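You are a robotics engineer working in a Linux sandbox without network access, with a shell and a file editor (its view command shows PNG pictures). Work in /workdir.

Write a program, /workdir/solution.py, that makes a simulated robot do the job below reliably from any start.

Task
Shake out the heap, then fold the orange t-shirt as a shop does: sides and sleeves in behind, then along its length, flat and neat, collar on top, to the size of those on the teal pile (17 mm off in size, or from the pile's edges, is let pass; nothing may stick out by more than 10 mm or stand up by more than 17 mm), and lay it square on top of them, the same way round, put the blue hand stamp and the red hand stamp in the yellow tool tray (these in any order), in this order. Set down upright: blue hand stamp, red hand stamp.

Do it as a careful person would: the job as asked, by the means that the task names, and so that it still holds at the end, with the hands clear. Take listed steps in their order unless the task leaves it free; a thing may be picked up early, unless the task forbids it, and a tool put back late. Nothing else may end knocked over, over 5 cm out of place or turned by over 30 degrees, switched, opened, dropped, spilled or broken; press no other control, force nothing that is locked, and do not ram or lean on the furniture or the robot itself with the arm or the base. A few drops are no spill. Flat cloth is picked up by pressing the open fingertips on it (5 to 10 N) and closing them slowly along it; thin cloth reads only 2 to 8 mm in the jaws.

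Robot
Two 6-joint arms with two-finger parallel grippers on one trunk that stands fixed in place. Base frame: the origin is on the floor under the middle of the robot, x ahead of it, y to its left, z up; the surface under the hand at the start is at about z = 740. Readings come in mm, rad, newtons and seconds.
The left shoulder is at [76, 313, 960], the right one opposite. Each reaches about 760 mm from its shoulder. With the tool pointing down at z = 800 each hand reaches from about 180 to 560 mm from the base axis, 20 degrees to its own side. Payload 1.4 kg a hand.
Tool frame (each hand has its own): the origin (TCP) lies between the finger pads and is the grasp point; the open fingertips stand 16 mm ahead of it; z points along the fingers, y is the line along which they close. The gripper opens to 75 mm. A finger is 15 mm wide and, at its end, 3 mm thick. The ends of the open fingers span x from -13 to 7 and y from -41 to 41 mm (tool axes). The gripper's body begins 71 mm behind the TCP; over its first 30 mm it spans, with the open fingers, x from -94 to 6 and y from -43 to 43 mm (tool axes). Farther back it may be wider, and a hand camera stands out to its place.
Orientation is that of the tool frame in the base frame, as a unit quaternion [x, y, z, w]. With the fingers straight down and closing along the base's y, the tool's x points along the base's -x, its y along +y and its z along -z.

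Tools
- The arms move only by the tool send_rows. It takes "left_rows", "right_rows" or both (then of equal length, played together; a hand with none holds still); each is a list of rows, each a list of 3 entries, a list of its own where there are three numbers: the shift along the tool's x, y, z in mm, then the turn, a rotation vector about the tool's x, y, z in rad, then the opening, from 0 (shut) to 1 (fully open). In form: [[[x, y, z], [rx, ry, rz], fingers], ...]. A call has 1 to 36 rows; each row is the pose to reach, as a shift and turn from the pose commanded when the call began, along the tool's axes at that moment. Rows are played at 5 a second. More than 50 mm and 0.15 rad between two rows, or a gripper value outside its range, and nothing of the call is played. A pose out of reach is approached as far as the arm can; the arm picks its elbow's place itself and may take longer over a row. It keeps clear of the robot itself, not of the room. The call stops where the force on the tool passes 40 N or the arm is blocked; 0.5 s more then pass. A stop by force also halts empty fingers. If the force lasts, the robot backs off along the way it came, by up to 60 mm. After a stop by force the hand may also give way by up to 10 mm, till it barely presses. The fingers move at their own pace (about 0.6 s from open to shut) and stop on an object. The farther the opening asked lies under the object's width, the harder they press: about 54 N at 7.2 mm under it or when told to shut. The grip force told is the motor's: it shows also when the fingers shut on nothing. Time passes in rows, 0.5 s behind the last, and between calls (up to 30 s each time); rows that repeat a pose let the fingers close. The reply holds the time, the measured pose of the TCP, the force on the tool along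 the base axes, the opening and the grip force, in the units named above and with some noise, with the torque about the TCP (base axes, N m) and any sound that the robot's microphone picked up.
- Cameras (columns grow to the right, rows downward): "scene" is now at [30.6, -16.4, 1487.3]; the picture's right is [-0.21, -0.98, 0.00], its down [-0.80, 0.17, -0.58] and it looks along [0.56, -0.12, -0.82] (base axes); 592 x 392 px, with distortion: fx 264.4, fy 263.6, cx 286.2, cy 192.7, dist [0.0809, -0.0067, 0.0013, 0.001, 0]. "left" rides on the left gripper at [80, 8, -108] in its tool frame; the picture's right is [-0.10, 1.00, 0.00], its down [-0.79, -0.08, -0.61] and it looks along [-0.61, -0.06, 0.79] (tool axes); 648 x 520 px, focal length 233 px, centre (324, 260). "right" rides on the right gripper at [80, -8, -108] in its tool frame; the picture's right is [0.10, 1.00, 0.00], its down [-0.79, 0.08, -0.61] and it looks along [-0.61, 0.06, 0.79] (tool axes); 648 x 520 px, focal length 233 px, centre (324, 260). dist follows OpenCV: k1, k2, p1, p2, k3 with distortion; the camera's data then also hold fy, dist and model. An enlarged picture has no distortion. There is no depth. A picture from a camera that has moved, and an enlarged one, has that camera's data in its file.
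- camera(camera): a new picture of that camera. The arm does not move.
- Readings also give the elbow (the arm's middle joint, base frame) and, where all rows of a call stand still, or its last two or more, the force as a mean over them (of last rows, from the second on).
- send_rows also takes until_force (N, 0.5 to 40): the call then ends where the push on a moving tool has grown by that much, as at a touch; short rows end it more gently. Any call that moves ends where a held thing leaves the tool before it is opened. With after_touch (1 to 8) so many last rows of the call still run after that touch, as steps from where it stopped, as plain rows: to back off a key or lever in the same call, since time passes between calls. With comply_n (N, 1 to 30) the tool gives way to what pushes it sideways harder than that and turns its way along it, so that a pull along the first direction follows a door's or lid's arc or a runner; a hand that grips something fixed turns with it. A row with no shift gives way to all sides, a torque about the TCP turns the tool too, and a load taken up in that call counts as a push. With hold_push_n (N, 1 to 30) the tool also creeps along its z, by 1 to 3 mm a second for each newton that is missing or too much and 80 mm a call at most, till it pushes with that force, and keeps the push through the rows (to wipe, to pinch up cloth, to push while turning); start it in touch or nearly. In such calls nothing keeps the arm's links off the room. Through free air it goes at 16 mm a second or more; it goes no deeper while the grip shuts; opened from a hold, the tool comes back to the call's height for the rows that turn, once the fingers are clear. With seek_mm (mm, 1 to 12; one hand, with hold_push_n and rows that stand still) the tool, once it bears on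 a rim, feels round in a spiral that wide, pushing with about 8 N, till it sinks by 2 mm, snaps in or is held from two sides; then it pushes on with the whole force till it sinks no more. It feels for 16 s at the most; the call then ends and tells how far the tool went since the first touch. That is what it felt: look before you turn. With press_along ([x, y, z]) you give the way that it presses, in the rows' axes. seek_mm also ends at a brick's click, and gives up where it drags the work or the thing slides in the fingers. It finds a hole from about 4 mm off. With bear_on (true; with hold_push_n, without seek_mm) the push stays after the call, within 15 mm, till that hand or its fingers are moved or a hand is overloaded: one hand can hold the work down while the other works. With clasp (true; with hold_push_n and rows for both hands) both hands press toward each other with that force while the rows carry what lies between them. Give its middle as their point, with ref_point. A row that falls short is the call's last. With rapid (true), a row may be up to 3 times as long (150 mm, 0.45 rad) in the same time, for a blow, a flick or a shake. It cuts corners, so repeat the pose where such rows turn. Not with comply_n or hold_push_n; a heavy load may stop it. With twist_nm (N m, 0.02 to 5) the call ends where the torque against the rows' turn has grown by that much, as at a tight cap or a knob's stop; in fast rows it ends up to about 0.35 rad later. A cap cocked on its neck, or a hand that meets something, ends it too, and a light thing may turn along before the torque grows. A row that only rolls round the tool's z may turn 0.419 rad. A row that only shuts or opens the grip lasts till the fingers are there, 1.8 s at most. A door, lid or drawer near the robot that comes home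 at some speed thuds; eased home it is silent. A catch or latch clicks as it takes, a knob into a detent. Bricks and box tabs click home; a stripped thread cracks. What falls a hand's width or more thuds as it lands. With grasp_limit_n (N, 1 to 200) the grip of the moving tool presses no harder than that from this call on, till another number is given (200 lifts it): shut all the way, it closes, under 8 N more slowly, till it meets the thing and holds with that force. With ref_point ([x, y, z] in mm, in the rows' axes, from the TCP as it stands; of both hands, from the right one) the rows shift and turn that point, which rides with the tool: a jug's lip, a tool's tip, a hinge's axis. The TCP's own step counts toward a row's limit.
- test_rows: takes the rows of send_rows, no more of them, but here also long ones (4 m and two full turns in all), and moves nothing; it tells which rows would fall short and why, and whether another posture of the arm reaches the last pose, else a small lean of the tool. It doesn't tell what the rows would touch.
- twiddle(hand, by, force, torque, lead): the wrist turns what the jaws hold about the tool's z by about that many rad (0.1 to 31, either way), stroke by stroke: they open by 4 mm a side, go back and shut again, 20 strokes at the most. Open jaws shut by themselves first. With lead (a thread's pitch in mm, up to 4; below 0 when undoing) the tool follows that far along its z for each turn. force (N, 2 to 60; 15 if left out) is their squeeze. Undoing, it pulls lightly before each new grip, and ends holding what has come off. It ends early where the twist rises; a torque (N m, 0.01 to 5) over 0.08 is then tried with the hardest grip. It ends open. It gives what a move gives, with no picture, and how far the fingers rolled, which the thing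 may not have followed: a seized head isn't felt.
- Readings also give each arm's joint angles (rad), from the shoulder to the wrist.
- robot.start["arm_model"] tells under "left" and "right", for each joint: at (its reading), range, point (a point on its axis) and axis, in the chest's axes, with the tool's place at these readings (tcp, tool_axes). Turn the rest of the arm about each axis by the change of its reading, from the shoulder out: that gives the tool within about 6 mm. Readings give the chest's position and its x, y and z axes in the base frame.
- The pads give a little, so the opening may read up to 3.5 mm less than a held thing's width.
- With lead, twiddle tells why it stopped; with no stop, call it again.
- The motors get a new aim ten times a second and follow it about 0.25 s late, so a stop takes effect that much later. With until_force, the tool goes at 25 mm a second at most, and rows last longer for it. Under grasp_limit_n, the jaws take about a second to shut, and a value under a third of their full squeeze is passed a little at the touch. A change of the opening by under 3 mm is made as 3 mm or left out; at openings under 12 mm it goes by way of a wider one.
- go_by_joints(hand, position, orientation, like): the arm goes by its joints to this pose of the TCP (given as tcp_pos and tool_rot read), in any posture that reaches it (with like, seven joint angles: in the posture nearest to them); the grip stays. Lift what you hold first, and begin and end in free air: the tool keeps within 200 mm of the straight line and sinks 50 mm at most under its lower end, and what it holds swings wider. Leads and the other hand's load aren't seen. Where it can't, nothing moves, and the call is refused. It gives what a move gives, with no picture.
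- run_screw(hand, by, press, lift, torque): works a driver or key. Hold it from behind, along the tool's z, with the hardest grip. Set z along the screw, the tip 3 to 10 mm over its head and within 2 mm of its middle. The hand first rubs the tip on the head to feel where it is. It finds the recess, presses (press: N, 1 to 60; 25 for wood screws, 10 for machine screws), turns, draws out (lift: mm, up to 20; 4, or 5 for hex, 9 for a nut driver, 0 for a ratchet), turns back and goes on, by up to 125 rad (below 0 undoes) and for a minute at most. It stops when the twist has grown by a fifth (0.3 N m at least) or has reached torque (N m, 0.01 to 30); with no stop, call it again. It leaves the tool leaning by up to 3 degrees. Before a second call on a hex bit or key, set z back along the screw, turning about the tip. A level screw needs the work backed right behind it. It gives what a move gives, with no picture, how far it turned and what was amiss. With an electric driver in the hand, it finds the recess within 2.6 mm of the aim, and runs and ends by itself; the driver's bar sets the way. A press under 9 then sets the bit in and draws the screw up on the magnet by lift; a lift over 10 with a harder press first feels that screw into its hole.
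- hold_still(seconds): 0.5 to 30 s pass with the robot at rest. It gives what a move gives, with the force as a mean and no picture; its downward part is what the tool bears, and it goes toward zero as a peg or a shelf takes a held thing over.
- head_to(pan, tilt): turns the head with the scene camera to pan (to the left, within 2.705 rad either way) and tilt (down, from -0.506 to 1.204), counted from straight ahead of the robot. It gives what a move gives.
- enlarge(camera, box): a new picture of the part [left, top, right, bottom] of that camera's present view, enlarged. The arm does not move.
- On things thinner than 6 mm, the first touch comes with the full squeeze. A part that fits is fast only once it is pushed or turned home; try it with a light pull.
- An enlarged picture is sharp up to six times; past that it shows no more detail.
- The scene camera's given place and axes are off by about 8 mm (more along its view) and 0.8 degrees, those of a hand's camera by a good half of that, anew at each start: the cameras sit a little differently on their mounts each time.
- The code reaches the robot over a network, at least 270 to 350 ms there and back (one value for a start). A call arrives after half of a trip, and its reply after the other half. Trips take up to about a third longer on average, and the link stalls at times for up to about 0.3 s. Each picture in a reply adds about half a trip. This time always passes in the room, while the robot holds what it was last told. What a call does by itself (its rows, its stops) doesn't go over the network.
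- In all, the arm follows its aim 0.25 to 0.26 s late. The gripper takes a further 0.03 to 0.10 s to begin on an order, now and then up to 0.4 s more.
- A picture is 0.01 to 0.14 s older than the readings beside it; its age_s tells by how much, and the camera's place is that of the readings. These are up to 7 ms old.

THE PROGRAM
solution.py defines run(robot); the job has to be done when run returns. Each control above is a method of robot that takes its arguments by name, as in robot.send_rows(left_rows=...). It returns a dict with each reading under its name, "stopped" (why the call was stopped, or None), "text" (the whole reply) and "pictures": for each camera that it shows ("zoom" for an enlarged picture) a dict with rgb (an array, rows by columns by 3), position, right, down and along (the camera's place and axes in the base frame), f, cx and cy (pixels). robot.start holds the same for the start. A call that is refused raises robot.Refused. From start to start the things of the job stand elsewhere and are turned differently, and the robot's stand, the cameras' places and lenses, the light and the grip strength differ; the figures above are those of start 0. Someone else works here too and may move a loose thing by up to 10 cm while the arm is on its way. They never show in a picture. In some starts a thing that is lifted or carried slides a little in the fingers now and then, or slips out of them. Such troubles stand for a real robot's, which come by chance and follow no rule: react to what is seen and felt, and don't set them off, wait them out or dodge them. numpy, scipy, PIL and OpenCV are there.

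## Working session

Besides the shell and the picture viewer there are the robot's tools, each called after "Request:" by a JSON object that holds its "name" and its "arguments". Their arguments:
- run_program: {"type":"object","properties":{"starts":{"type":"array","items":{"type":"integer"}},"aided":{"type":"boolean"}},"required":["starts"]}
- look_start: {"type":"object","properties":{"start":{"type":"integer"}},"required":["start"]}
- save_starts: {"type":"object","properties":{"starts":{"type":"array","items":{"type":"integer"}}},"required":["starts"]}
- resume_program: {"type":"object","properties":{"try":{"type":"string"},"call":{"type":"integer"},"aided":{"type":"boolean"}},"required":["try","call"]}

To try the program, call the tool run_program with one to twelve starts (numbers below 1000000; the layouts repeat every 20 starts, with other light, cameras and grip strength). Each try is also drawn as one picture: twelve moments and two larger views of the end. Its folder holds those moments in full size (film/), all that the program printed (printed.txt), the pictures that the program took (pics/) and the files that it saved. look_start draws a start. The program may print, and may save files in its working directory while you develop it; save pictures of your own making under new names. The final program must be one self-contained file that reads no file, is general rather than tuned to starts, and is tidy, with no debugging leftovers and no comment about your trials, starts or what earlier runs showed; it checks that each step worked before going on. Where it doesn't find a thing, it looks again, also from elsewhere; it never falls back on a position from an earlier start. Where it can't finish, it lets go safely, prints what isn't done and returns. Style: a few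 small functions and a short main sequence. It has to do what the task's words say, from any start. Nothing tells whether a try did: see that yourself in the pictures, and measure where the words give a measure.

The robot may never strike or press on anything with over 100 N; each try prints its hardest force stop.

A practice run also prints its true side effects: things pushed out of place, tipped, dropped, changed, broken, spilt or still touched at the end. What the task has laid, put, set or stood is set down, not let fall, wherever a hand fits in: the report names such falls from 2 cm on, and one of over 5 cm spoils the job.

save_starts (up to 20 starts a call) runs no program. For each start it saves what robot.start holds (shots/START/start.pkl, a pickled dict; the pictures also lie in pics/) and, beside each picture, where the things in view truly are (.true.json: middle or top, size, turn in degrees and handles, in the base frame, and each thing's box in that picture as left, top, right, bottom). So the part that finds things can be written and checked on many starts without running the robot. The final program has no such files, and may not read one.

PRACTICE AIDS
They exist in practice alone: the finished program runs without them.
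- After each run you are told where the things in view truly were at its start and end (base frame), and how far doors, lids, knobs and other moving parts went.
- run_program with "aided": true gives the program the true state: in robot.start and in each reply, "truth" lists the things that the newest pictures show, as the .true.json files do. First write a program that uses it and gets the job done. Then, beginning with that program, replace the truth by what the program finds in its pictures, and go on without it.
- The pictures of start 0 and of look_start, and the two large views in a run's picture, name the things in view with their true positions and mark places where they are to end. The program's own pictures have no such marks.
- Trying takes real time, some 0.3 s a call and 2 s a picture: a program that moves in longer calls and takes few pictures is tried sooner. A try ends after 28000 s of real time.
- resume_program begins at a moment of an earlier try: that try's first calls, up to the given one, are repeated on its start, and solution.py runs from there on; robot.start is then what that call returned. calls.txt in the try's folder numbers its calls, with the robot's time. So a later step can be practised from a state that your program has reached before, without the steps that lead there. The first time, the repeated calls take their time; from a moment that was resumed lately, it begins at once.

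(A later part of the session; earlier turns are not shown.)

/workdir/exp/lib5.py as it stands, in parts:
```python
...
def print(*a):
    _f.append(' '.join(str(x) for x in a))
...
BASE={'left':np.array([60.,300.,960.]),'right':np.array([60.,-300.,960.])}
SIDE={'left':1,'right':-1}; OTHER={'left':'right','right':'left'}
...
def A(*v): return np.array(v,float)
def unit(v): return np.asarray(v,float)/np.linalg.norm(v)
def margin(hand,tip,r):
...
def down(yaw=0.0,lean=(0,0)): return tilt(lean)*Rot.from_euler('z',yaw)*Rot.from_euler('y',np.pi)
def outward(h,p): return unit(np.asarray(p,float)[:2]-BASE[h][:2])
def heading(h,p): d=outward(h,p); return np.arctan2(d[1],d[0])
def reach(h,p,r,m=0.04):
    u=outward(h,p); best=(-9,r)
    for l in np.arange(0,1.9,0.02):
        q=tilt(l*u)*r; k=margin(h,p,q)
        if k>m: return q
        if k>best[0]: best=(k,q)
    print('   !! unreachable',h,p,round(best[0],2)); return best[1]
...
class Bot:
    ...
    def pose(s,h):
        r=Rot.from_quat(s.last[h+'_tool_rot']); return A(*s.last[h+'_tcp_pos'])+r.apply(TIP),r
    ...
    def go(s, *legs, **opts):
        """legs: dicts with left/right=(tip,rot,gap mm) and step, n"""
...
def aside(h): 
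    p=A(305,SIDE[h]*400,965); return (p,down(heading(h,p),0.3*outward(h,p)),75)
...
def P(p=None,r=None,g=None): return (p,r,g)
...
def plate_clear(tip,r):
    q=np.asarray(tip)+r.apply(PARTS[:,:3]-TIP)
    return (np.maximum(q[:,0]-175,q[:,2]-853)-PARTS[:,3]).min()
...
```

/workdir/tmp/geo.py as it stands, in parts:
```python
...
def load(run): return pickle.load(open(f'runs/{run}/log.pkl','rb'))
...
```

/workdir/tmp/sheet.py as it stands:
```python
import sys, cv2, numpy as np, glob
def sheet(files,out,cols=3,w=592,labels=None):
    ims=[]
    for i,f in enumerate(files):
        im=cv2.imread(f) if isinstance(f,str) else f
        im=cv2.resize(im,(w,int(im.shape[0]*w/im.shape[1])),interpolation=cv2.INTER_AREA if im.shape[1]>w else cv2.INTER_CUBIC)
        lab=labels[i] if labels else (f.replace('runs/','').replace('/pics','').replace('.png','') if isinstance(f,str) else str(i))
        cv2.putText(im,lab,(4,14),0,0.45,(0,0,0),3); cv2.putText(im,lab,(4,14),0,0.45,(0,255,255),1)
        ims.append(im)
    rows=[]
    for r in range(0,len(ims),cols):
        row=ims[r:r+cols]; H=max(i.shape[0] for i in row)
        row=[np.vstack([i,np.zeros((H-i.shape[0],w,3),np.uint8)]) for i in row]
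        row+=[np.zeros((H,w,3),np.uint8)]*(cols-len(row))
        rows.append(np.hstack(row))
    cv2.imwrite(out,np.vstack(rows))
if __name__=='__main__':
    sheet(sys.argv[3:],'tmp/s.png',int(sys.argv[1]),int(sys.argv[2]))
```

Request:
{"name": "run_program", "arguments": {"starts": [0,1,2,3,4,5,6,7,9,12,15,18], "aided": true}}

```text
start 0: the program ran to its end; ended at 43 s after 18 calls; force stops 1, the hardest at 40 N; side effects: none; picture: runs/011_start0/film.png
truly, at the start (base frame, mm): orange t-shirt middle [316.0, -252.0, 772.0], its own corners (two of the hem, then the upper outer ends) [[320.0, -331.0, 741.0], [311.0, -259.0, 741.0], [414.0, -203.0, 741.0], [239.0, -307.0, 741.0]], the middle of its top edge [338.0, -168.0, 745.0], 20% lying open; blue hand stamp middle [534.0, 236.0, 771.0], turned -99.0 degrees; tray top [601.0, 341.0, 753.0], turned -99.0 degrees; red hand stamp middle [623.0, 223.0, 771.0], turned -99.0 degrees; folded teal t-shirt middle [311.0, 330.0, 780.0], turned -91.0 degrees; folded teal t-shirt middle [305.0, 336.0, 759.0], turned -93.0 degrees; shirt pile ware board middle [308.0, 333.0, 744.0], turned -92.0 degrees
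truly, at the end (base frame, mm): orange t-shirt middle [429.0, -297.0, 757.0], its own corners (two of the hem, then the upper outer ends) [[502.0, -363.0, 766.0], [637.0, -229.0, 742.0], [593.0, -342.0, 741.0], [321.0, -323.0, 775.0]], the middle of its top edge [382.0, -292.0, 742.0], 35% lying open; blue hand stamp middle [534.0, 236.0, 771.0], turned -99.0 degrees; tray top [601.0, 341.0, 753.0], turned -99.0 degrees; red hand stamp middle [623.0, 223.0, 771.0], turned -99.0 degrees

start 1: the program ran to its end; ended at 63 s after 29 calls; force stops 0; side effects: none; picture: runs/011_start1/film.png
truly, at the start (base frame, mm): orange t-shirt middle [316.0, -252.0, 772.0], its own corners (two of the hem, then the upper outer ends) [[320.0, -331.0, 741.0], [311.0, -259.0, 741.0], [414.0, -203.0, 741.0], [239.0, -307.0, 741.0]], the middle of its top edge [338.0, -168.0, 745.0], 20% lying open; blue hand stamp middle [525.0, 250.0, 771.0], turned -90.0 degrees; tray top [575.0, 363.0, 753.0], turned -90.0 degrees; red hand stamp middle [615.0, 250.0, 771.0], turned -90.0 degrees; folded teal t-shirt middle [318.0, 314.0, 780.0], turned -88.0 degrees; folded teal t-shirt middle [311.0, 320.0, 759.0], turned -91.0 degrees; shirt pile ware board middle [315.0, 317.0, 744.0], turned -89.0 degrees; yellow tool tray middle [575.0, 363.0, 764.0], turned -90.0 degrees; class ware board middle [575.0, 330.0, 744.0], turned -90.0 degrees
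truly, at the end (base frame, mm): orange t-shirt middle [381.0, -103.0, 753.0], its own corners (two of the hem, then the upper outer ends) [[553.0, 21.0, 751.0], [269.0, 47.0, 751.0], [342.0, -7.0, 751.0], [440.0, -265.0, 741.0]], the middle of its top edge [370.0, -119.0, 742.0], 51% lying open; blue hand stamp middle [525.0, 250.0, 771.0], turned -90.0 degrees; red hand stamp middle [615.0, 250.0, 771.0], turned -90.0 degrees; class ware board middle [575.0, 330.0, 744.0], turned -90.0 degrees; folded teal t-shirt middle [318.0, 314.0, 780.0], turned -88.0 degrees; yellow tool tray middle [575.0, 363.0, 764.0], turned -90.0 degrees; folded teal t-shirt middle [311.0, 320.0, 759.0], turned -91.0 degrees; shirt pile ware board middle [315.0, 317.0, 744.0], turned -89.0 degrees

start 2: the program ran to its end; ended at 65 s after 29 calls; force stops 0; side effects: none; picture: runs/011_start2/film.png
truly, at the start (base frame, mm): orange t-shirt middle [316.0, -252.0, 772.0], its own corners (two of the hem, then the upper outer ends) [[320.0, -331.0, 741.0], [311.0, -259.0, 741.0], [414.0, -203.0, 741.0], [239.0, -307.0, 741.0]], the middle of its top edge [338.0, -168.0, 745.0], 20% lying open; blue hand stamp middle [523.0, 226.0, 771.0], turned -94.0 degrees; tray top [580.0, 336.0, 753.0], turned -94.0 degrees; red hand stamp middle [613.0, 220.0, 771.0], turned -94.0 degrees; folded teal t-shirt middle [322.0, 345.0, 780.0], turned -95.0 degrees; folded teal t-shirt middle [317.0, 351.0, 759.0], turned -97.0 degrees; shirt pile ware board middle [320.0, 348.0, 744.0], turned -96.0 degrees; yellow tool tray middle [580.0, 336.0, 764.0], turned -94.0 degrees
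truly, at the end (base frame, mm): orange t-shirt middle [387.0, -102.0, 755.0], its own corners (two of the hem, then the upper outer ends) [[546.0, 32.0, 750.0], [271.0, 40.0, 745.0], [374.0, 3.0, 754.0], [447.0, -275.0, 741.0]], the middle of its top edge [368.0, -104.0, 742.0], 48% lying open; blue hand stamp middle [523.0, 226.0, 771.0], turned -94.0 degrees; red hand stamp middle [613.0, 220.0, 771.0], turned -94.0 degrees; class ware board middle [578.0, 303.0, 744.0], turned -94.0 degrees; yellow tool tray middle [580.0, 336.0, 764.0], turned -94.0 degrees; folded teal t-shirt middle [322.0, 345.0, 780.0], turned -95.0 degrees; folded teal t-shirt middle [317.0, 351.0, 759.0], turned -97.0 degrees; shirt pile ware board middle [320.0, 348.0, 744.0], turned -96.0 degrees

start 3: the program ran to its end; ended at 58 s after 29 calls; force stops 0; side effects: te shirt is still touched; picture: runs/011_start3/film.png
truly, at the start (base frame, mm): orange t-shirt middle [316.0, -252.0, 772.0], its own corners (two of the hem, then the upper outer ends) [[320.0, -331.0, 741.0], [311.0, -259.0, 741.0], [414.0, -203.0, 741.0], [239.0, -307.0, 741.0]], the middle of its top edge [338.0, -168.0, 745.0], 20% lying open; blue hand stamp middle [531.0, 246.0, 771.0], turned -89.0 degrees; tray top [580.0, 360.0, 753.0], turned -89.0 degrees; red hand stamp middle [621.0, 247.0, 771.0], turned -89.0 degrees; folded teal t-shirt middle [325.0, 346.0, 780.0], turned -94.0 degrees; folded teal t-shirt middle [320.0, 352.0, 759.0], turned -97.0 degrees; shirt pile ware board middle [323.0, 349.0, 744.0], turned -95.0 degrees; class ware board middle [580.0, 327.0, 744.0], turned -89.0 degrees; yellow tool tray middle [580.0, 360.0, 764.0], turned -89.0 degrees
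truly, at the end (base frame, mm): orange t-shirt middle [399.0, -94.0, 754.0], its own corners (two of the hem, then the upper outer ends) [[551.0, 34.0, 750.0], [269.0, 59.0, 741.0], [424.0, 27.0, 750.0], [470.0, -258.0, 749.0]], the middle of its top edge [357.0, -122.0, 742.0], 50% lying open; blue hand stamp middle [531.0, 246.0, 771.0], turned -89.0 degrees; red hand stamp middle [621.0, 247.0, 771.0], turned -89.0 degrees; class ware board middle [580.0, 327.0, 744.0], turned -89.0 degrees; folded teal t-shirt middle [325.0, 346.0, 780.0], turned -94.0 degrees; shirt pile ware board middle [323.0, 349.0, 744.0], turned -95.0 degrees; folded teal t-shirt middle [320.0, 352.0, 759.0], turned -97.0 degrees; yellow tool tray middle [580.0, 360.0, 764.0], turned -89.0 degrees

start 4: the program ran to its end; ended at 64 s after 29 calls; force stops 0; side effects: none; picture: runs/011_start4/film.png
truly, at the start (base frame, mm): orange t-shirt middle [316.0, -252.0, 772.0], its own corners (two of the hem, then the upper outer ends) [[320.0, -331.0, 741.0], [311.0, -259.0, 741.0], [414.0, -203.0, 741.0], [239.0, -307.0, 741.0]], the middle of its top edge [338.0, -168.0, 745.0], 20% lying open; blue hand stamp middle [533.0, 258.0, 771.0], turned -105.0 degrees; tray top [610.0, 355.0, 753.0], turned -105.0 degrees; red hand stamp middle [620.0, 235.0, 771.0], turned -105.0 degrees; folded teal t-shirt middle [316.0, 239.0, 780.0], turned -86.0 degrees; folded teal t-shirt middle [310.0, 244.0, 759.0], turned -89.0 degrees; shirt pile ware board middle [313.0, 242.0, 744.0], turned -87.0 degrees
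truly, at the end (base frame, mm): orange t-shirt middle [386.0, -98.0, 754.0], its own corners (two of the hem, then the upper outer ends) [[541.0, 32.0, 752.0], [272.0, 39.0, 749.0], [314.0, 84.0, 747.0], [430.0, -268.0, 741.0]], the middle of its top edge [376.0, -139.0, 742.0], 48% lying open; blue hand stamp middle [533.0, 258.0, 771.0], turned -105.0 degrees; tray top [610.0, 355.0, 753.0], turned -105.0 degrees; red hand stamp middle [620.0, 235.0, 771.0], turned -105.0 degrees; folded teal t-shirt middle [316.0, 239.0, 780.0], turned -86.0 degrees; folded teal t-shirt middle [310.0, 244.0, 759.0], turned -89.0 degrees; shirt pile ware board middle [313.0, 242.0, 744.0], turned -87.0 degrees; class ware board middle [602.0, 323.0, 744.0], turned -105.0 degrees; yellow tool tray middle [610.0, 355.0, 764.0], turned -105.0 degrees

start 5: the program ran to its end; ended at 69 s after 30 calls; force stops 0; side effects: none; picture: runs/011_start5/film.png
truly, at the start (base frame, mm): orange t-shirt middle [316.0, -252.0, 772.0], its own corners (two of the hem, then the upper outer ends) [[320.0, -331.0, 741.0], [311.0, -259.0, 741.0], [414.0, -203.0, 741.0], [239.0, -307.0, 741.0]], the middle of its top edge [338.0, -168.0, 745.0], 20% lying open; blue hand stamp middle [529.0, 245.0, 771.0], turned -100.0 degrees; tray top [599.0, 347.0, 753.0], turned -100.0 degrees; red hand stamp middle [618.0, 229.0, 771.0], turned -100.0 degrees; folded teal t-shirt middle [337.0, 397.0, 780.0], turned -89.0 degrees; folded teal t-shirt middle [331.0, 402.0, 759.0], turned -91.0 degrees; shirt pile ware board middle [335.0, 400.0, 744.0], turned -90.0 degrees; yellow tool tray middle [599.0, 347.0, 764.0], turned -100.0 degrees
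truly, at the end (base frame, mm): orange t-shirt middle [388.0, -102.0, 752.0], its own corners (two of the hem, then the upper outer ends) [[554.0, 27.0, 750.0], [266.0, 41.0, 751.0], [296.0, 71.0, 748.0], [452.0, -272.0, 741.0]], the middle of its top edge [362.0, -130.0, 742.0], 52% lying open; blue hand stamp middle [529.0, 245.0, 771.0], turned -100.0 degrees; red hand stamp middle [618.0, 229.0, 771.0], turned -100.0 degrees; class ware board middle [593.0, 314.0, 744.0], turned -100.0 degrees; yellow tool tray middle [599.0, 347.0, 764.0], turned -100.0 degrees; folded teal t-shirt middle [337.0, 397.0, 780.0], turned -89.0 degrees; folded teal t-shirt middle [331.0, 402.0, 759.0], turned -91.0 degrees; shirt pile ware board middle [335.0, 400.0, 744.0], turned -90.0 degrees

start 6: the program ran to its end; ended at 61 s after 28 calls; force stops 0; side effects: none; picture: runs/011_start6/film.png
truly, at the start (base frame, mm): orange t-shirt middle [316.0, -252.0, 772.0], its own corners (two of the hem, then the upper outer ends) [[320.0, -331.0, 741.0], [311.0, -259.0, 741.0], [414.0, -203.0, 741.0], [239.0, -307.0, 741.0]], the middle of its top edge [338.0, -168.0, 745.0], 20% lying open; blue hand stamp middle [531.0, 224.0, 771.0], turned -95.0 degrees; tray top [590.0, 333.0, 753.0], turned -95.0 degrees; red hand stamp middle [621.0, 217.0, 771.0], turned -95.0 degrees; folded teal t-shirt middle [323.0, 333.0, 780.0], turned -83.0 degrees; folded teal t-shirt middle [316.0, 338.0, 759.0], turned -86.0 degrees; shirt pile ware board middle [320.0, 336.0, 744.0], turned -84.0 degrees
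truly, at the end (base frame, mm): orange t-shirt middle [377.0, -108.0, 753.0], its own corners (two of the hem, then the upper outer ends) [[541.0, 11.0, 750.0], [257.0, 43.0, 759.0], [246.0, 18.0, 741.0], [462.0, -274.0, 741.0]], the middle of its top edge [443.0, -98.0, 743.0], 48% lying open; blue hand stamp middle [531.0, 224.0, 771.0], turned -95.0 degrees; red hand stamp middle [621.0, 217.0, 771.0], turned -95.0 degrees; class ware board middle [588.0, 300.0, 744.0], turned -95.0 degrees; yellow tool tray middle [590.0, 333.0, 764.0], turned -95.0 degrees; folded teal t-shirt middle [323.0, 333.0, 780.0], turned -83.0 degrees; folded teal t-shirt middle [316.0, 338.0, 759.0], turned -86.0 degrees; shirt pile ware board middle [320.0, 336.0, 744.0], turned -84.0 degrees

start 7: the program ran to its end; ended at 64 s after 29 calls; force stops 0; side effects: none; picture: runs/011_start7/film.png
truly, at the start (base frame, mm): orange t-shirt middle [316.0, -252.0, 772.0], its own corners (two of the hem, then the upper outer ends) [[320.0, -331.0, 741.0], [311.0, -259.0, 741.0], [414.0, -203.0, 741.0], [239.0, -307.0, 741.0]], the middle of its top edge [338.0, -168.0, 745.0], 20% lying open; blue hand stamp middle [531.0, 243.0, 771.0], turned -94.0 degrees; tray top [589.0, 352.0, 753.0], turned -94.0 degrees; red hand stamp middle [621.0, 237.0, 771.0], turned -94.0 degrees; folded teal t-shirt middle [321.0, 343.0, 780.0], turned -88.0 degrees; folded teal t-shirt middle [315.0, 348.0, 759.0], turned -91.0 degrees; shirt pile ware board middle [318.0, 346.0, 744.0], turned -89.0 degrees; class ware board middle [586.0, 320.0, 744.0], turned -94.0 degrees; yellow tool tray middle [589.0, 352.0, 764.0], turned -94.0 degrees
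truly, at the end (base frame, mm): orange t-shirt middle [387.0, -97.0, 753.0], its own corners (two of the hem, then the upper outer ends) [[547.0, 32.0, 750.0], [274.0, 38.0, 742.0], [351.0, 34.0, 752.0], [452.0, -267.0, 741.0]], the middle of its top edge [351.0, -104.0, 742.0], 49% lying open; blue hand stamp middle [531.0, 243.0, 771.0], turned -94.0 degrees; red hand stamp middle [621.0, 237.0, 771.0], turned -94.0 degrees; class ware board middle [586.0, 320.0, 744.0], turned -94.0 degrees; yellow tool tray middle [589.0, 352.0, 764.0], turned -94.0 degrees; folded teal t-shirt middle [321.0, 343.0, 780.0], turned -88.0 degrees; folded teal t-shirt middle [315.0, 348.0, 759.0], turned -91.0 degrees; shirt pile ware board middle [318.0, 346.0, 744.0], turned -89.0 degrees

start 9: the program ran to its end; ended at 36 s after 19 calls; force stops 2, the hardest at 40 N; side effects: none; picture: runs/011_start9/film.png
truly, at the start (base frame, mm): orange t-shirt middle [334.0, -258.0, 772.0], its own corners (two of the hem, then the upper outer ends) [[330.0, -179.0, 741.0], [338.0, -251.0, 741.0], [236.0, -307.0, 741.0], [411.0, -203.0, 741.0]], the middle of its top edge [312.0, -342.0, 745.0], 21% lying open; blue hand stamp middle [523.0, 226.0, 771.0], turned -86.0 degrees; tray top [564.0, 343.0, 753.0], turned -86.0 degrees; red hand stamp middle [612.0, 233.0, 771.0], turned -86.0 degrees; folded teal t-shirt middle [313.0, 332.0, 780.0], turned -86.0 degrees; folded teal t-shirt middle [307.0, 337.0, 759.0], turned -89.0 degrees; shirt pile ware board middle [310.0, 335.0, 744.0], turned -87.0 degrees; class ware board middle [566.0, 310.0, 744.0], turned -86.0 degrees; yellow tool tray middle [564.0, 343.0, 764.0], turned -86.0 degrees
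truly, at the end (base frame, mm): orange t-shirt middle [353.0, -128.0, 758.0], its own corners (two of the hem, then the upper outer ends) [[371.0, -40.0, 741.0], [358.0, -93.0, 759.0], [410.0, -210.0, 741.0], [354.0, -3.0, 741.0]], the middle of its top edge [501.0, -123.0, 746.0], 32% lying open; blue hand stamp middle [523.0, 226.0, 771.0], turned -86.0 degrees; red hand stamp middle [612.0, 233.0, 771.0], turned -86.0 degrees; folded teal t-shirt middle [313.0, 332.0, 780.0], turned -86.0 degrees; folded teal t-shirt middle [307.0, 337.0, 759.0], turned -89.0 degrees; shirt pile ware board middle [310.0, 335.0, 744.0], turned -87.0 degrees; class ware board middle [566.0, 310.0, 744.0], turned -86.0 degrees; yellow tool tray middle [564.0, 343.0, 764.0], turned -86.0 degrees

start 12: the program ran to its end; ended at 24 s after 9 calls; force stops 1, the hardest at 46 N; side effects: te shirt is still touched; picture: runs/011_start12/film.png
truly, at the start (base frame, mm): orange t-shirt middle [334.0, -258.0, 772.0], its own corners (two of the hem, then the upper outer ends) [[330.0, -179.0, 741.0], [339.0, -251.0, 741.0], [236.0, -307.0, 741.0], [411.0, -203.0, 741.0]], the middle of its top edge [312.0, -342.0, 745.0], 21% lying open; blue hand stamp middle [522.0, 244.0, 771.0], turned -96.0 degrees; tray top [583.0, 351.0, 753.0], turned -96.0 degrees; red hand stamp middle [611.0, 234.0, 771.0], turned -96.0 degrees; folded teal t-shirt middle [323.0, 328.0, 780.0], turned -91.0 degrees; folded teal t-shirt middle [318.0, 334.0, 759.0], turned -94.0 degrees; shirt pile ware board middle [321.0, 331.0, 744.0], turned -93.0 degrees; yellow tool tray middle [583.0, 351.0, 764.0], turned -96.0 degrees; class ware board middle [580.0, 318.0, 744.0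], turned -96.0 degrees
truly, at the end (base frame, mm): orange t-shirt middle [386.0, -138.0, 995.0], its own corners (two of the hem, then the upper outer ends) [[439.0, -208.0, 848.0], [358.0, -79.0, 868.0], [339.0, -33.0, 1078.0], [449.0, -196.0, 1048.0]], the middle of its top edge [326.0, -180.0, 960.0], 19% lying open; blue hand stamp middle [522.0, 244.0, 771.0], turned -96.0 degrees; tray top [583.0, 351.0, 753.0], turned -96.0 degrees; red hand stamp middle [611.0, 234.0, 771.0], turned -96.0 degrees

start 15: the program ran to its end; ended at 15 s after 8 calls; force stops 1, the hardest at 42 N; side effects: te shirt is still touched; picture: runs/011_start15/film.png
truly, at the start (base frame, mm): orange t-shirt middle [334.0, -258.0, 772.0], its own corners (two of the hem, then the upper outer ends) [[330.0, -179.0, 741.0], [339.0, -251.0, 741.0], [236.0, -307.0, 741.0], [411.0, -203.0, 741.0]], the middle of its top edge [312.0, -342.0, 745.0], 21% lying open; blue hand stamp middle [531.0, 266.0, 771.0], turned -112.0 degrees; tray top [621.0, 352.0, 753.0], turned -112.0 degrees; red hand stamp middle [614.0, 232.0, 771.0], turned -112.0 degrees; folded teal t-shirt middle [328.0, 289.0, 780.0], turned -88.0 degrees; folded teal t-shirt middle [322.0, 295.0, 759.0], turned -91.0 degrees; shirt pile ware board middle [325.0, 292.0, 744.0], turned -89.0 degrees
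truly, at the end (base frame, mm): orange t-shirt middle [360.0, -231.0, 770.0], its own corners (two of the hem, then the upper outer ends) [[324.0, -171.0, 742.0], [348.0, -236.0, 742.0], [282.0, -336.0, 741.0], [420.0, -171.0, 741.0]], the middle of its top edge [348.0, -336.0, 745.0], 21% lying open; blue hand stamp middle [531.0, 266.0, 771.0], turned -112.0 degrees; tray top [621.0, 352.0, 753.0], turned -112.0 degrees; red hand stamp middle [614.0, 232.0, 771.0], turned -112.0 degrees

start 18: the program ran to its end; ended at 7 s after 3 calls; force stops 0; side effects: none; picture: runs/011_start18/film.png
truly, at the start (base frame, mm): orange t-shirt middle [334.0, -258.0, 772.0], its own corners (two of the hem, then the upper outer ends) [[330.0, -179.0, 741.0], [338.0, -251.0, 741.0], [236.0, -307.0, 741.0], [411.0, -203.0, 741.0]], the middle of its top edge [312.0, -342.0, 745.0], 21% lying open; blue hand stamp middle [531.0, 231.0, 771.0], turned -87.0 degrees; tray top [576.0, 347.0, 753.0], turned -87.0 degrees; red hand stamp middle [621.0, 235.0, 771.0], turned -87.0 degrees; folded teal t-shirt middle [324.0, 314.0, 780.0], turned -87.0 degrees; folded teal t-shirt middle [318.0, 319.0, 759.0], turned -89.0 degrees; shirt pile ware board middle [321.0, 317.0, 744.0], turned -88.0 degrees; yellow tool tray middle [576.0, 347.0, 764.0], turned -87.0 degrees; class ware board middle [577.0, 314.0, 744.0], turned -87.0 degrees
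truly, at the end (base frame, mm): orange t-shirt middle [334.0, -258.0, 772.0], its own corners (two of the hem, then the upper outer ends) [[330.0, -179.0, 741.0], [338.0, -251.0, 741.0], [236.0, -307.0, 741.0], [411.0, -203.0, 741.0]], the middle of its top edge [312.0, -342.0, 745.0], 21% lying open; tray top [576.0, 347.0, 753.0], turned -87.0 degrees; red hand stamp middle [621.0, 235.0, 771.0], turned -87.0 degrees; folded teal t-shirt middle [324.0, 314.0, 780.0], turned -87.0 degrees; folded teal t-shirt middle [318.0, 319.0, 759.0], turned -89.0 degrees; shirt pile ware board middle [321.0, 317.0, 744.0], turned -88.0 degrees
```

```bash
cd /workdir; for r in runs/011_*; do echo $r $(grep -c send_rows $r/log.txt) $(grep -E "out of reach|stopped|Error" $r/log.txt | cut -c1-220); done; python3 tmp/sheet.py 9 200 $(for i in 0 1 2 3 4 5 6 7 9 12 15 18; do f=($(ls runs/011_start$i/see*.png) runs/011_start$i/pics/000_scene.png runs/011_start$i/pics/000_scene.png runs/011_start$i/pics/000_scene.png); echo ${f[@]:0:3}; done)
```

```text
runs/011_start0 12 [18] send_rows real 3.4s t=43.1 ['left hand out of reach, approached as far as the arm can: row 25 (row 25: the arm is stretched; short by 21.0 mm and 0.017 rad)', 'stopped in row 25 (left hand): the force on the tool pa if 'out of reach' in o['text']: raise RuntimeError('short') RuntimeError: short
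runs/011_start1 19 [29] send_rows real 2.3s t=63.0 ['left hand out of reach, approached as far as the arm can: row 12 (row 12: the arm would meet the other arm; short by 8.0 mm and 0.035 rad)', 'right hand out of reach, approached as far a if 'out of reach' in o['text']: raise RuntimeError('short') RuntimeError: short
runs/011_start12 6 [8] send_rows real 28.7s t=22.1 ['stopped in row 13 (left hand): the force on the tool passed its limit at 46 N (the readings are from after the stop) (hand on the other arm); the commanded pose is now the measured one'] [9] send_rows real 11.7s t=23.9 ['right hand out of reach, approached as far as the arm can: row 4 (row 4: joint 4 at its end (1 is at the shoulder); short by 7.0 mm and 0.0 rad)'] if 'out of reach' in o['text']: raise RuntimeError('short') RuntimeError: short
runs/011_start15 5 [3] send_rows real 5.7s t=8.9 ['stopped in row 22 (left hand): the force on the tool passed its limit at 42 N (the readings are from after the stop) (hand on the other arm); the commanded pose is now the measured one'] [8] send_rows real 12.8s t=15.1 ['left hand out of reach, approached as far as the arm can: row 2 (row 2: the arm would meet the other arm; short by 28.0 mm and 0.0 rad)'] if 'out of reach' in o['text']: raise RuntimeError('short') RuntimeError: short
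runs/011_start18 2 [3] send_rows real 2.1s t=7.1 ['left hand out of reach, approached as far as the arm can: row 14 (row 14: the arm would meet the other arm; short by 46.0 mm and 0.087 rad)'] if 'out of reach' in o['text']: raise RuntimeError('short') RuntimeError: short
runs/011_start2 19 [29] send_rows real 1.9s t=64.8 ['right hand out of reach, approached as far as the arm can: row 12 (row 12: the arm would meet the other arm; short by 10.0 mm and 0.035 rad)'] if 'out of reach' in o['text']: raise RuntimeError('short') RuntimeError: short
runs/011_start3 19 [28] send_rows real 2.0s t=56.2 ['stopped in row 12 (left hand): the arm was blocked (arm near the other arm); the commanded pose is now the measured one'] [29] send_rows real 2.5s t=57.9 ['left hand out of reach, approached as far as the arm can: row 4 (row 4: the arm would meet the other arm; short by 16.0 mm and 0.017 rad)'] if 'out of reach' in o['text']: raise RuntimeError('short') RuntimeError: short
runs/011_start4 19 [29] send_rows real 2.0s t=63.6 ['right hand out of reach, approached as far as the arm can: row 12 (row 12: the arm would meet the other arm; short by 9.0 mm and 0.035 rad)'] if 'out of reach' in o['text']: raise RuntimeError('short') RuntimeError: short
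runs/011_start5 20 [29] send_rows real 1.8s t=67.2 ['stopped in row 13 (left hand): the arm was blocked (arm near the other arm); the commanded pose is now the measured one'] [30] send_rows real 0.8s t=68.7 ['left hand out of reach, approached as far as the arm can: row 3 (row 3: the arm would meet the other arm; short by 26.0 mm and 0.035 rad)'] if 'out of reach' in o['text']: raise RuntimeError('short') RuntimeError: short
runs/011_start6 18 [28] send_rows real 1.7s t=61.2 ['left hand out of reach, approached as far as the arm can: row 12 (row 12: the arm would meet the other arm; short by 14.0 mm and 0.052 rad)', 'right hand out of reach, approached as far if 'out of reach' in o['text']: raise RuntimeError('short') RuntimeError: short
runs/011_start7 19 [29] send_rows real 2.0s t=64.0 ['left hand out of reach, approached as far as the arm can: row 12 (row 12: the arm would meet the other arm; short by 9.0 mm and 0.035 rad)'] if 'out of reach' in o['text']: raise RuntimeError('short') RuntimeError: short
runs/011_start9 13 [3] send_rows real 6.5s t=7.8 ['stopped in row 18 (left hand): the force on the tool passed its limit at 40 N (the readings are from after the stop) (hand on the other arm); the commanded pose is now the measured one'] [4] send_rows real 14.0s t=9.6 ['the left forearm leant on something, up to 4 N', 'stopped in row 5 (right hand): the force on the tool passed its limit at 40 N (the readings are from after the stop) (hand on the other a [18] send_rows real 2.0s t=34.2 ['stopped in row 11 (left hand): the arm was blocked (arm near the other arm); the commanded pose is now the measured one'] [19] send_rows real 1.4s t=35.6 ['left hand out of reach, approached as far as the arm can: row 3 (row 3: the arm would meet the other arm; short by 37.0 mm and 0.0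 rad)', 'right hand out of reach, approached as far as t if 'out of reach' in o['text']: raise RuntimeError('short') RuntimeError: shortls: cannot access 'runs/011_start12/see*.png': No such file or directory
ls: cannot access 'runs/011_start15/see*.png': No such file or directory
ls: cannot access 'runs/011_start18/see*.png': No such file or directory
```

View /workdir/tmp/s.png

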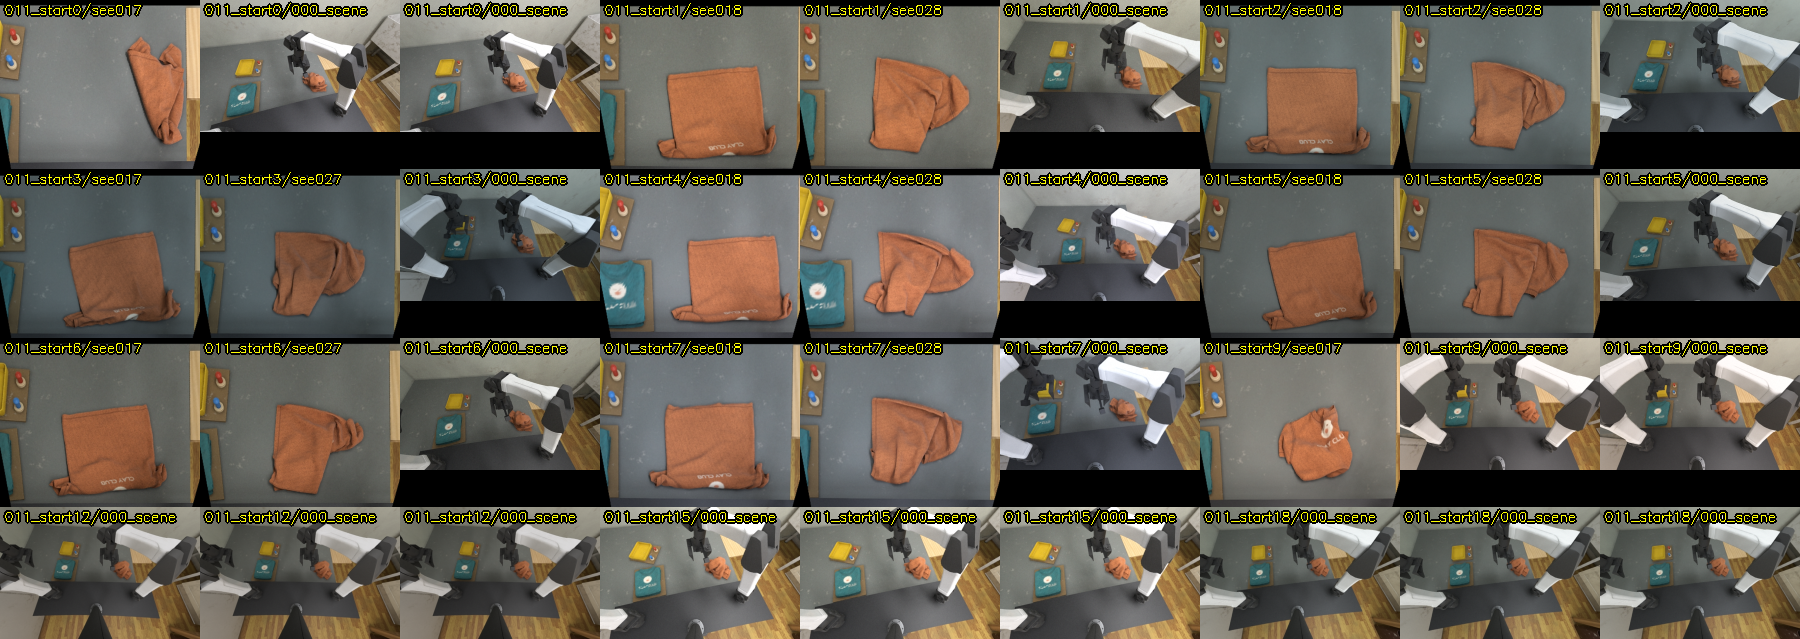

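```bash
cd /workdir; grep -E "gap|truth" runs/011_start0/log.txt | head -22 | cut -c1-150; echo; sed -n '/^\[9\]/,/^\[13\]/p' runs/011_start1/log.txt | cut -c1-150; cat exp/lib5.py > solution.py; cat >> solution.py <<'E'
import re
def main(b):
    rng=np.random.default_rng(1); D=[]
    b.go({h:aside(h) for h in SIDE})
    def rnd(h,p):
        while True:
            r=reach(h,p,down(heading(h,p)+rng.uniform(-1.3,1.3),rng.uniform(0,0.6)*outward(h,p)+rng.normal(0,0.2,2)))
            if plate_clear(p,r)>10: return r
    for k in range(14):
        p=A(rng.uniform(290,600),rng.uniform(-120,60),rng.uniform(900,1000)); r=rnd('right',p)
        b.go({'right':P(p,r,36)},{'n':2})
        for j in range(22):
            q=p+A(rng.uniform(-260,260),rng.uniform(-60,40),rng.uniform(-40,40)); q[0]=np.clip(q[0],280,600); R=rnd('left',q)
            path=[q+[0,d,0] for d in range(330,-20,-10)]
            if min(margin('left',t,R) for t in path[::5])<0: continue
            p0,r0=b.cmd['left']; t0=p0-r0.apply(TIP)
            o=b.r.test_rows(left_rows=[[r0.inv().apply(t-R.apply(TIP)-t0).tolist(),(r0.inv()*R).as_rotvec().tolist(),0.5] for t in path])
            m=re.search(r"\(row (\d+): the arm would meet the other arm; short by ([\d.]+)",o['text'])
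            if m and int(m[1])>1: D.append((b.pose('right')[0],b.pose('right')[1].as_quat(),path[int(m[1])-1]+[0,float(m[2]),0],R.as_quat(),b.last['right_elbow']))
    pickle.dump(D,open('D.pkl','wb')); print(len(D))
E
```

```text
    right cmd [ 260. -330.  960.] z [ 0.  0. -1.] err [-0.3 -1.8  1.5] F [ 2.1 -0.3  0.3] gap 75.0 0.1
    left cmd [ 405. -207.  755.] z [ 0.3 -0.4 -0.9] err [-1.9  4.   3.7] F [-2.3  3.1  0.5] gap 36.0 0.2
    right cmd [ 247. -301.  751.] z [ 0. -0. -1.] err [1.2 0.6 2.5] F [ 0.2 -0.2  1.1] gap 36.0 0.1
    left cmd [ 407. -211.  731.] z [ 0.3 -0.4 -0.9] err [ 4.9 -5.7 17.3] F [-0.3  0.1  0.5] gap 36.0 0.0
    right cmd [ 246. -302.  727.] z [ 0. -0. -1.] err [ 0.7  1.9 15.5] F [-5.2 -4.5 29.7] gap 35.5 0.0
    left cmd [ 407. -211.  731.] z [ 0.3 -0.4 -0.9] err [ 3.4 -5.7 14.2] F [ 0.6 -0.5  1.8] gap 0.0 21.2
    right cmd [ 246. -302.  727.] z [ 0. -0. -1.] err [13.8  9.  16. ] F [-1.9 -2.2 23.8] gap 3.5 53.8
    left cmd [ 400.   85. 1170.] z [ 0.5 -0.3 -0.8] err [ 4.7 -2.7 -5.2] F [ 0.5 -0.2  0.8] gap 0.0 21.5
    right cmd [ 400. -245. 1170.] z [ 0.6  0.1 -0.8] err [-3.6 -2.  -2.7] F [-1.2 -0.2 -3.2] gap 3.4 53.9
    left cmd [ 400.  120. 1170.] z [ 0.5 -0.3 -0.8] err [ 5.5 -3.6 -1.1] F [ 1.9 -1.1  2.6] gap 0.0 21.0
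    right cmd [ 400. -280. 1170.] z [ 0.6  0.  -0.8] err [ 1.   0.4 -5. ] F [ 0.9 -0.   0.1] gap 3.4 53.5
    left cmd [ 400.  135. 1170.] z [ 0.6 -0.3 -0.8] err [ 3.3 -2.6 -0.4] F [ 1.1 -1.   1.7] gap 0.0 21.1
    right cmd [ 400. -295. 1170.] z [ 0.6  0.  -0.8] err [ 1.9 -0.1 -5.1] F [1.5 1.  1.2] gap 3.4 53.8
    left cmd [ 400.  150. 1170.] z [ 0.6 -0.2 -0.8] err [ 1.1 -2.6 -2.5] F [ 1.9 -1.3  2.8] gap 0.0 21.3
    right cmd [ 400. -310. 1170.] z [ 0.6 -0.  -0.8] err [ 1.9  0.5 -5. ] F [1.6 0.4 1.5] gap 3.4 54.3
    left cmd [ 400.  135. 1170.] z [ 0.6 -0.3 -0.8] err [1.  4.1 3. ] F [-2.2  0.9 -4. ] gap 0.0 20.3
    right cmd [ 400. -295. 1170.] z [ 0.6  0.  -0.8] err [ 0.7 -2.6 -5. ] F [ 2.7 -1.1  2.9] gap 3.4 53.6
   truth [[405, -330, 922], [452, -282, 757], [392, -325, 776], [426, -307, 1116]] [355.0, -261.0, 980.0] 0.12 1185.0
    left cmd [270. 135. 770.] z [ 0. -0. -1.] err [-2.8  5.2 -2.3] F [ 1.2 -0.5 -1.2] gap 0.0 20.4
    right cmd [ 270. -295.  770.] z [ 0.  0. -1.] err [ 0.6 -2.3 -1.5] F [ 1.7  0.1 -0.5] gap 3.4 54.0
    left cmd [305. 400. 965.] z [ 0.3  0.1 -1. ] err [-3.6 -0.4  0.3] F [-1.3 -0.8 -0.9] gap 75.0 0.1
    right cmd [ 305. -400.  965.] z [ 0.3 -0.1 -1. ] err [-4.   1.6 -6.7] F [ 1.  -1.2 -0.2] gap 75.0 0.1

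[9] send_rows real 9.2s t=20.4 
    left cmd [ 400.  120. 1170.] z [ 0.5 -0.3 -0.8] err [  2.1 -13.6  -2.1] F [ 1.9 -4.3  2.5] gap 2.1 48.3
    right cmd [ 400. -280. 1170.] z [ 0.6  0.  -0.8] err [-1.7 11.  -3. ] F [-0.2  2.9 -0.6] gap 3.1 56.7
[10] send_rows real 7.7s t=21.9 
    left cmd [ 400.  135. 1170.] z [ 0.6 -0.3 -0.8] err [  0.6 -21.9  -0.7] F [ 2.1 -5.7  2.6] gap 2.1 48.5
    right cmd [ 400. -295. 1170.] z [ 0.6  0.  -0.8] err [-0.8 19.8 -2.9] F [0.7 5.  1.4] gap 3.1 57.1
[11] send_rows real 7.2s t=23.4 
    left cmd [ 400.  150. 1170.] z [ 0.6 -0.2 -0.8] err [  1.7 -30.   -0.3] F [ 1.9 -7.9  1.6] gap 2.1 48.3
    right cmd [ 400. -310. 1170.] z [ 0.6 -0.  -0.8] err [-0.6 30.3 -4.7] F [1.3 7.5 2.3] gap 3.1 56.7
[12] send_rows real 6.4s t=24.7 
    left cmd [ 400.  135. 1170.] z [ 0.6 -0.3 -0.8] err [ -0.2 -19.1   3.6] F [-3.2 -3.3 -5.3] gap 2.1 48.2
    right cmd [ 400. -295. 1170.] z [ 0.6  0.  -0.8] err [-1.  20.9 -4.8] F [-0.2  3.7 -0.6] gap 3.1 56.8
[13] send_rows real 15.3s t=27.6 
```

Request:
{"name": "run_program", "arguments": {"starts": [1], "aided": true}}

```text
start 1: the program ran to its end; ended at 153 s after 294 calls; force stops 0; side effects: none; picture: runs/012_start1/film.png
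truly, at the start (base frame, mm): orange t-shirt middle [316.0, -252.0, 772.0], its own corners (two of the hem, then the upper outer ends) [[320.0, -331.0, 741.0], [311.0, -259.0, 741.0], [414.0, -203.0, 741.0], [239.0, -307.0, 741.0]], the middle of its top edge [338.0, -168.0, 745.0], 20% lying open; blue hand stamp middle [525.0, 250.0, 771.0], turned -90.0 degrees; tray top [575.0, 363.0, 753.0], turned -90.0 degrees; red hand stamp middle [615.0, 250.0, 771.0], turned -90.0 degrees; folded teal t-shirt middle [318.0, 314.0, 780.0], turned -88.0 degrees; folded teal t-shirt middle [311.0, 320.0, 759.0], turned -91.0 degrees; shirt pile ware board middle [315.0, 317.0, 744.0], turned -89.0 degrees; yellow tool tray middle [575.0, 363.0, 764.0], turned -90.0 degrees; class ware board middle [575.0, 330.0, 744.0], turned -90.0 degrees
truly, at the end (base frame, mm): orange t-shirt middle [316.0, -252.0, 772.0], its own corners (two of the hem, then the upper outer ends) [[320.0, -331.0, 741.0], [311.0, -259.0, 741.0], [414.0, -203.0, 741.0], [239.0, -307.0, 741.0]], the middle of its top edge [338.0, -168.0, 745.0], 20% lying open; blue hand stamp middle [525.0, 250.0, 771.0], turned -90.0 degrees; tray top [575.0, 363.0, 753.0], turned -90.0 degrees; red hand stamp middle [615.0, 250.0, 771.0], turned -90.0 degrees; folded teal t-shirt middle [318.0, 314.0, 780.0], turned -88.0 degrees; folded teal t-shirt middle [311.0, 320.0, 759.0], turned -91.0 degrees; shirt pile ware board middle [315.0, 317.0, 744.0], turned -89.0 degrees; yellow tool tray middle [575.0, 363.0, 764.0], turned -90.0 degrees; class ware board middle [575.0, 330.0, 744.0], turned -90.0 degrees
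```

```bash
cd /workdir; cat > tmp/fitarm.py <<'E'
import sys,builtins; sys.path.insert(0,'.')
from exp.lib5 import *
print=builtins.print
from scipy.optimize import least_squares
D=pickle.load(open('runs/012_start1/D.pkl','rb')); print(len(D))
def skel(hand,tip,r):
    x,y,z=r.as_matrix().T
    w6=np.asarray(tip,float)-42*x-182.4*z; w=w6-BASE[hand]
    out=np.append(unit(w[:2]),0); lean=np.arctan2(z@out,-z[2])
    w5=w6-73.7*(np.sin(lean)*out-[0,0,np.cos(lean)]); s=BASE[hand]+20*out
    a,b=(w5-s)@out,(w5-s)[2]; d=np.hypot(a,b)
    q2=np.arctan2(a,b)-np.arccos(np.clip((264**2+d*d-252.2**2)/(2*264*d),-1,1))
    e=s+264*(np.sin(q2)*out+[0,0,np.cos(q2)])
    f=tip-42*x-95*z
    segs=[(e,w5),(w5,w6),(w6,f),(f,tip-25*z),(tip+82*x-124*z,tip+30*x-110*z)]
    return np.array([[a+(b-a)*t for t in np.linspace(0,1,8)] for a,b in segs]),e
M=[]
for pr_,qr,pl,ql,el in D:
    a,e=skel('right',pr_,Rot.from_quat(qr)); b,_=skel('left',pl,Rot.from_quat(ql))
    M.append(np.linalg.norm(a[:,None,:,None]-b[None,:,None,:],axis=-1).min((2,3)))
M=np.array(M); print('elbow',e,el)
f=lambda r:(M-r[:,None]-r[None,:]).min((1,2))
s=least_squares(f,[50,45,50,25,20.],loss='soft_l1',f_scale=5); print(s.x,np.percentile(f(s.x),[0,5,25,50,75,95,100]))
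k=(M-s.x[:,None]-s.x[None,:]).reshape(len(M),-1).argmin(1); print(np.bincount(k,minlength=25).reshape(5,5))
for i in np.argsort(-f(s.x))[:6]: print(f(s.x)[i].round(),divmod(k[i],5))
E
python3 tmp/fitarm.py
```

```text
217
elbow [ 139.  -172.  1189.5] [139.0, -172.1, 1190.1]
[ 16.2  69.  -17.4   2.  -25.8] [-29.4 -23.1  -7.9   0.4   7.5  22.7  49.8]
[[  0   3   0   0   0]
 [  4 209   0   0   0]
 [  0   0   0   0   0]
 [  0   0   0   1   0]
 [  0   0   0   0   0]]
50.0 (np.int64(1), np.int64(1))
48.0 (np.int64(1), np.int64(0))
37.0 (np.int64(1), np.int64(1))
33.0 (np.int64(0), np.int64(1))
32.0 (np.int64(1), np.int64(1))
28.0 (np.int64(1), np.int64(1))
```

```bash
cd /workdir; cat >> tmp/fitarm.py <<'E'
for r in ([55,75,60,25,30],[65,75,60,25,30],[65,80,62,25,35],[70,80,65,25,35]):
    print(r,np.percentile(f(np.array(r,float)),[0,5,25,50,75,95,98,100]).round())
r=np.array([65,78,60,25,30.])
def clr(pl,rl,pr_,rr):
    a,_=skel('right',A(*pr_),reach('right',A(*pr_),rr)); b,_=skel('left',A(*pl),reach('left',A(*pl),rl))
    return round((np.linalg.norm(a[:,None,:,None]-b[None,:,None,:],axis=-1).min((2,3))-r[:,None]-r[None,:]).min())
print('heap',clr((405,-207,750),down(-0.97),(247,-301,750),down(-0.95)))
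print('swap pick',clr((541,21,850),down(-0.5),(278,38,850),down(0.8)),clr((541,21,750),down(-0.5),(278,38,750),down(1.57,(0,0.5))),clr((541,-40,750),down(-0.5),(278,-40,750),down(1.57,(0,0.5))))
print('swap lay',clr((278,0,790),down(0.4),(542,0,790),down(1.2)),clr((278,-40,790),down(-0.4,(0,-0.5)),(542,-40,790),down(1.2)))
for x in (280,450,680):
  for l in (0,0.2,0.4): print(x,l,[clr((x,-50+80,750),down(-y,(0,-l)),(x,-50-80,750),down(y,(0,l))) for y in (-0.8,0,0.8,1.5)])
E
python3 tmp/fitarm.py | tail -16
```

```text
[55, 75, 60, 25, 30] [-83. -59. -36. -22.  -9.   5.   9.  16.]
[65, 75, 60, 25, 30] [-83. -61. -36. -22. -11.   5.   9.  16.]
[65, 80, 62, 25, 35] [-87. -66. -42. -30. -20.  -5.  -1.   6.]
[70, 80, 65, 25, 35] [-93. -71. -46. -32. -21.  -5.  -1.   6.]
heap 46
swap pick -65 46 72
swap lay -27 33
280 0 [-18, 4, -56, -80]
280 0.2 [34, 76, 17, -6]
280 0.4 [88, 114, 58, 37]
450 0 [-18, 4, -56, -80]
450 0.2 [34, 76, 17, -6]
450 0.4 [88, 114, 58, 37]
680 0 [28, 89, 28, -3]
680 0.2 [81, 122, 63, 33]
680 0.4 [137, 139, 99, 71]
```

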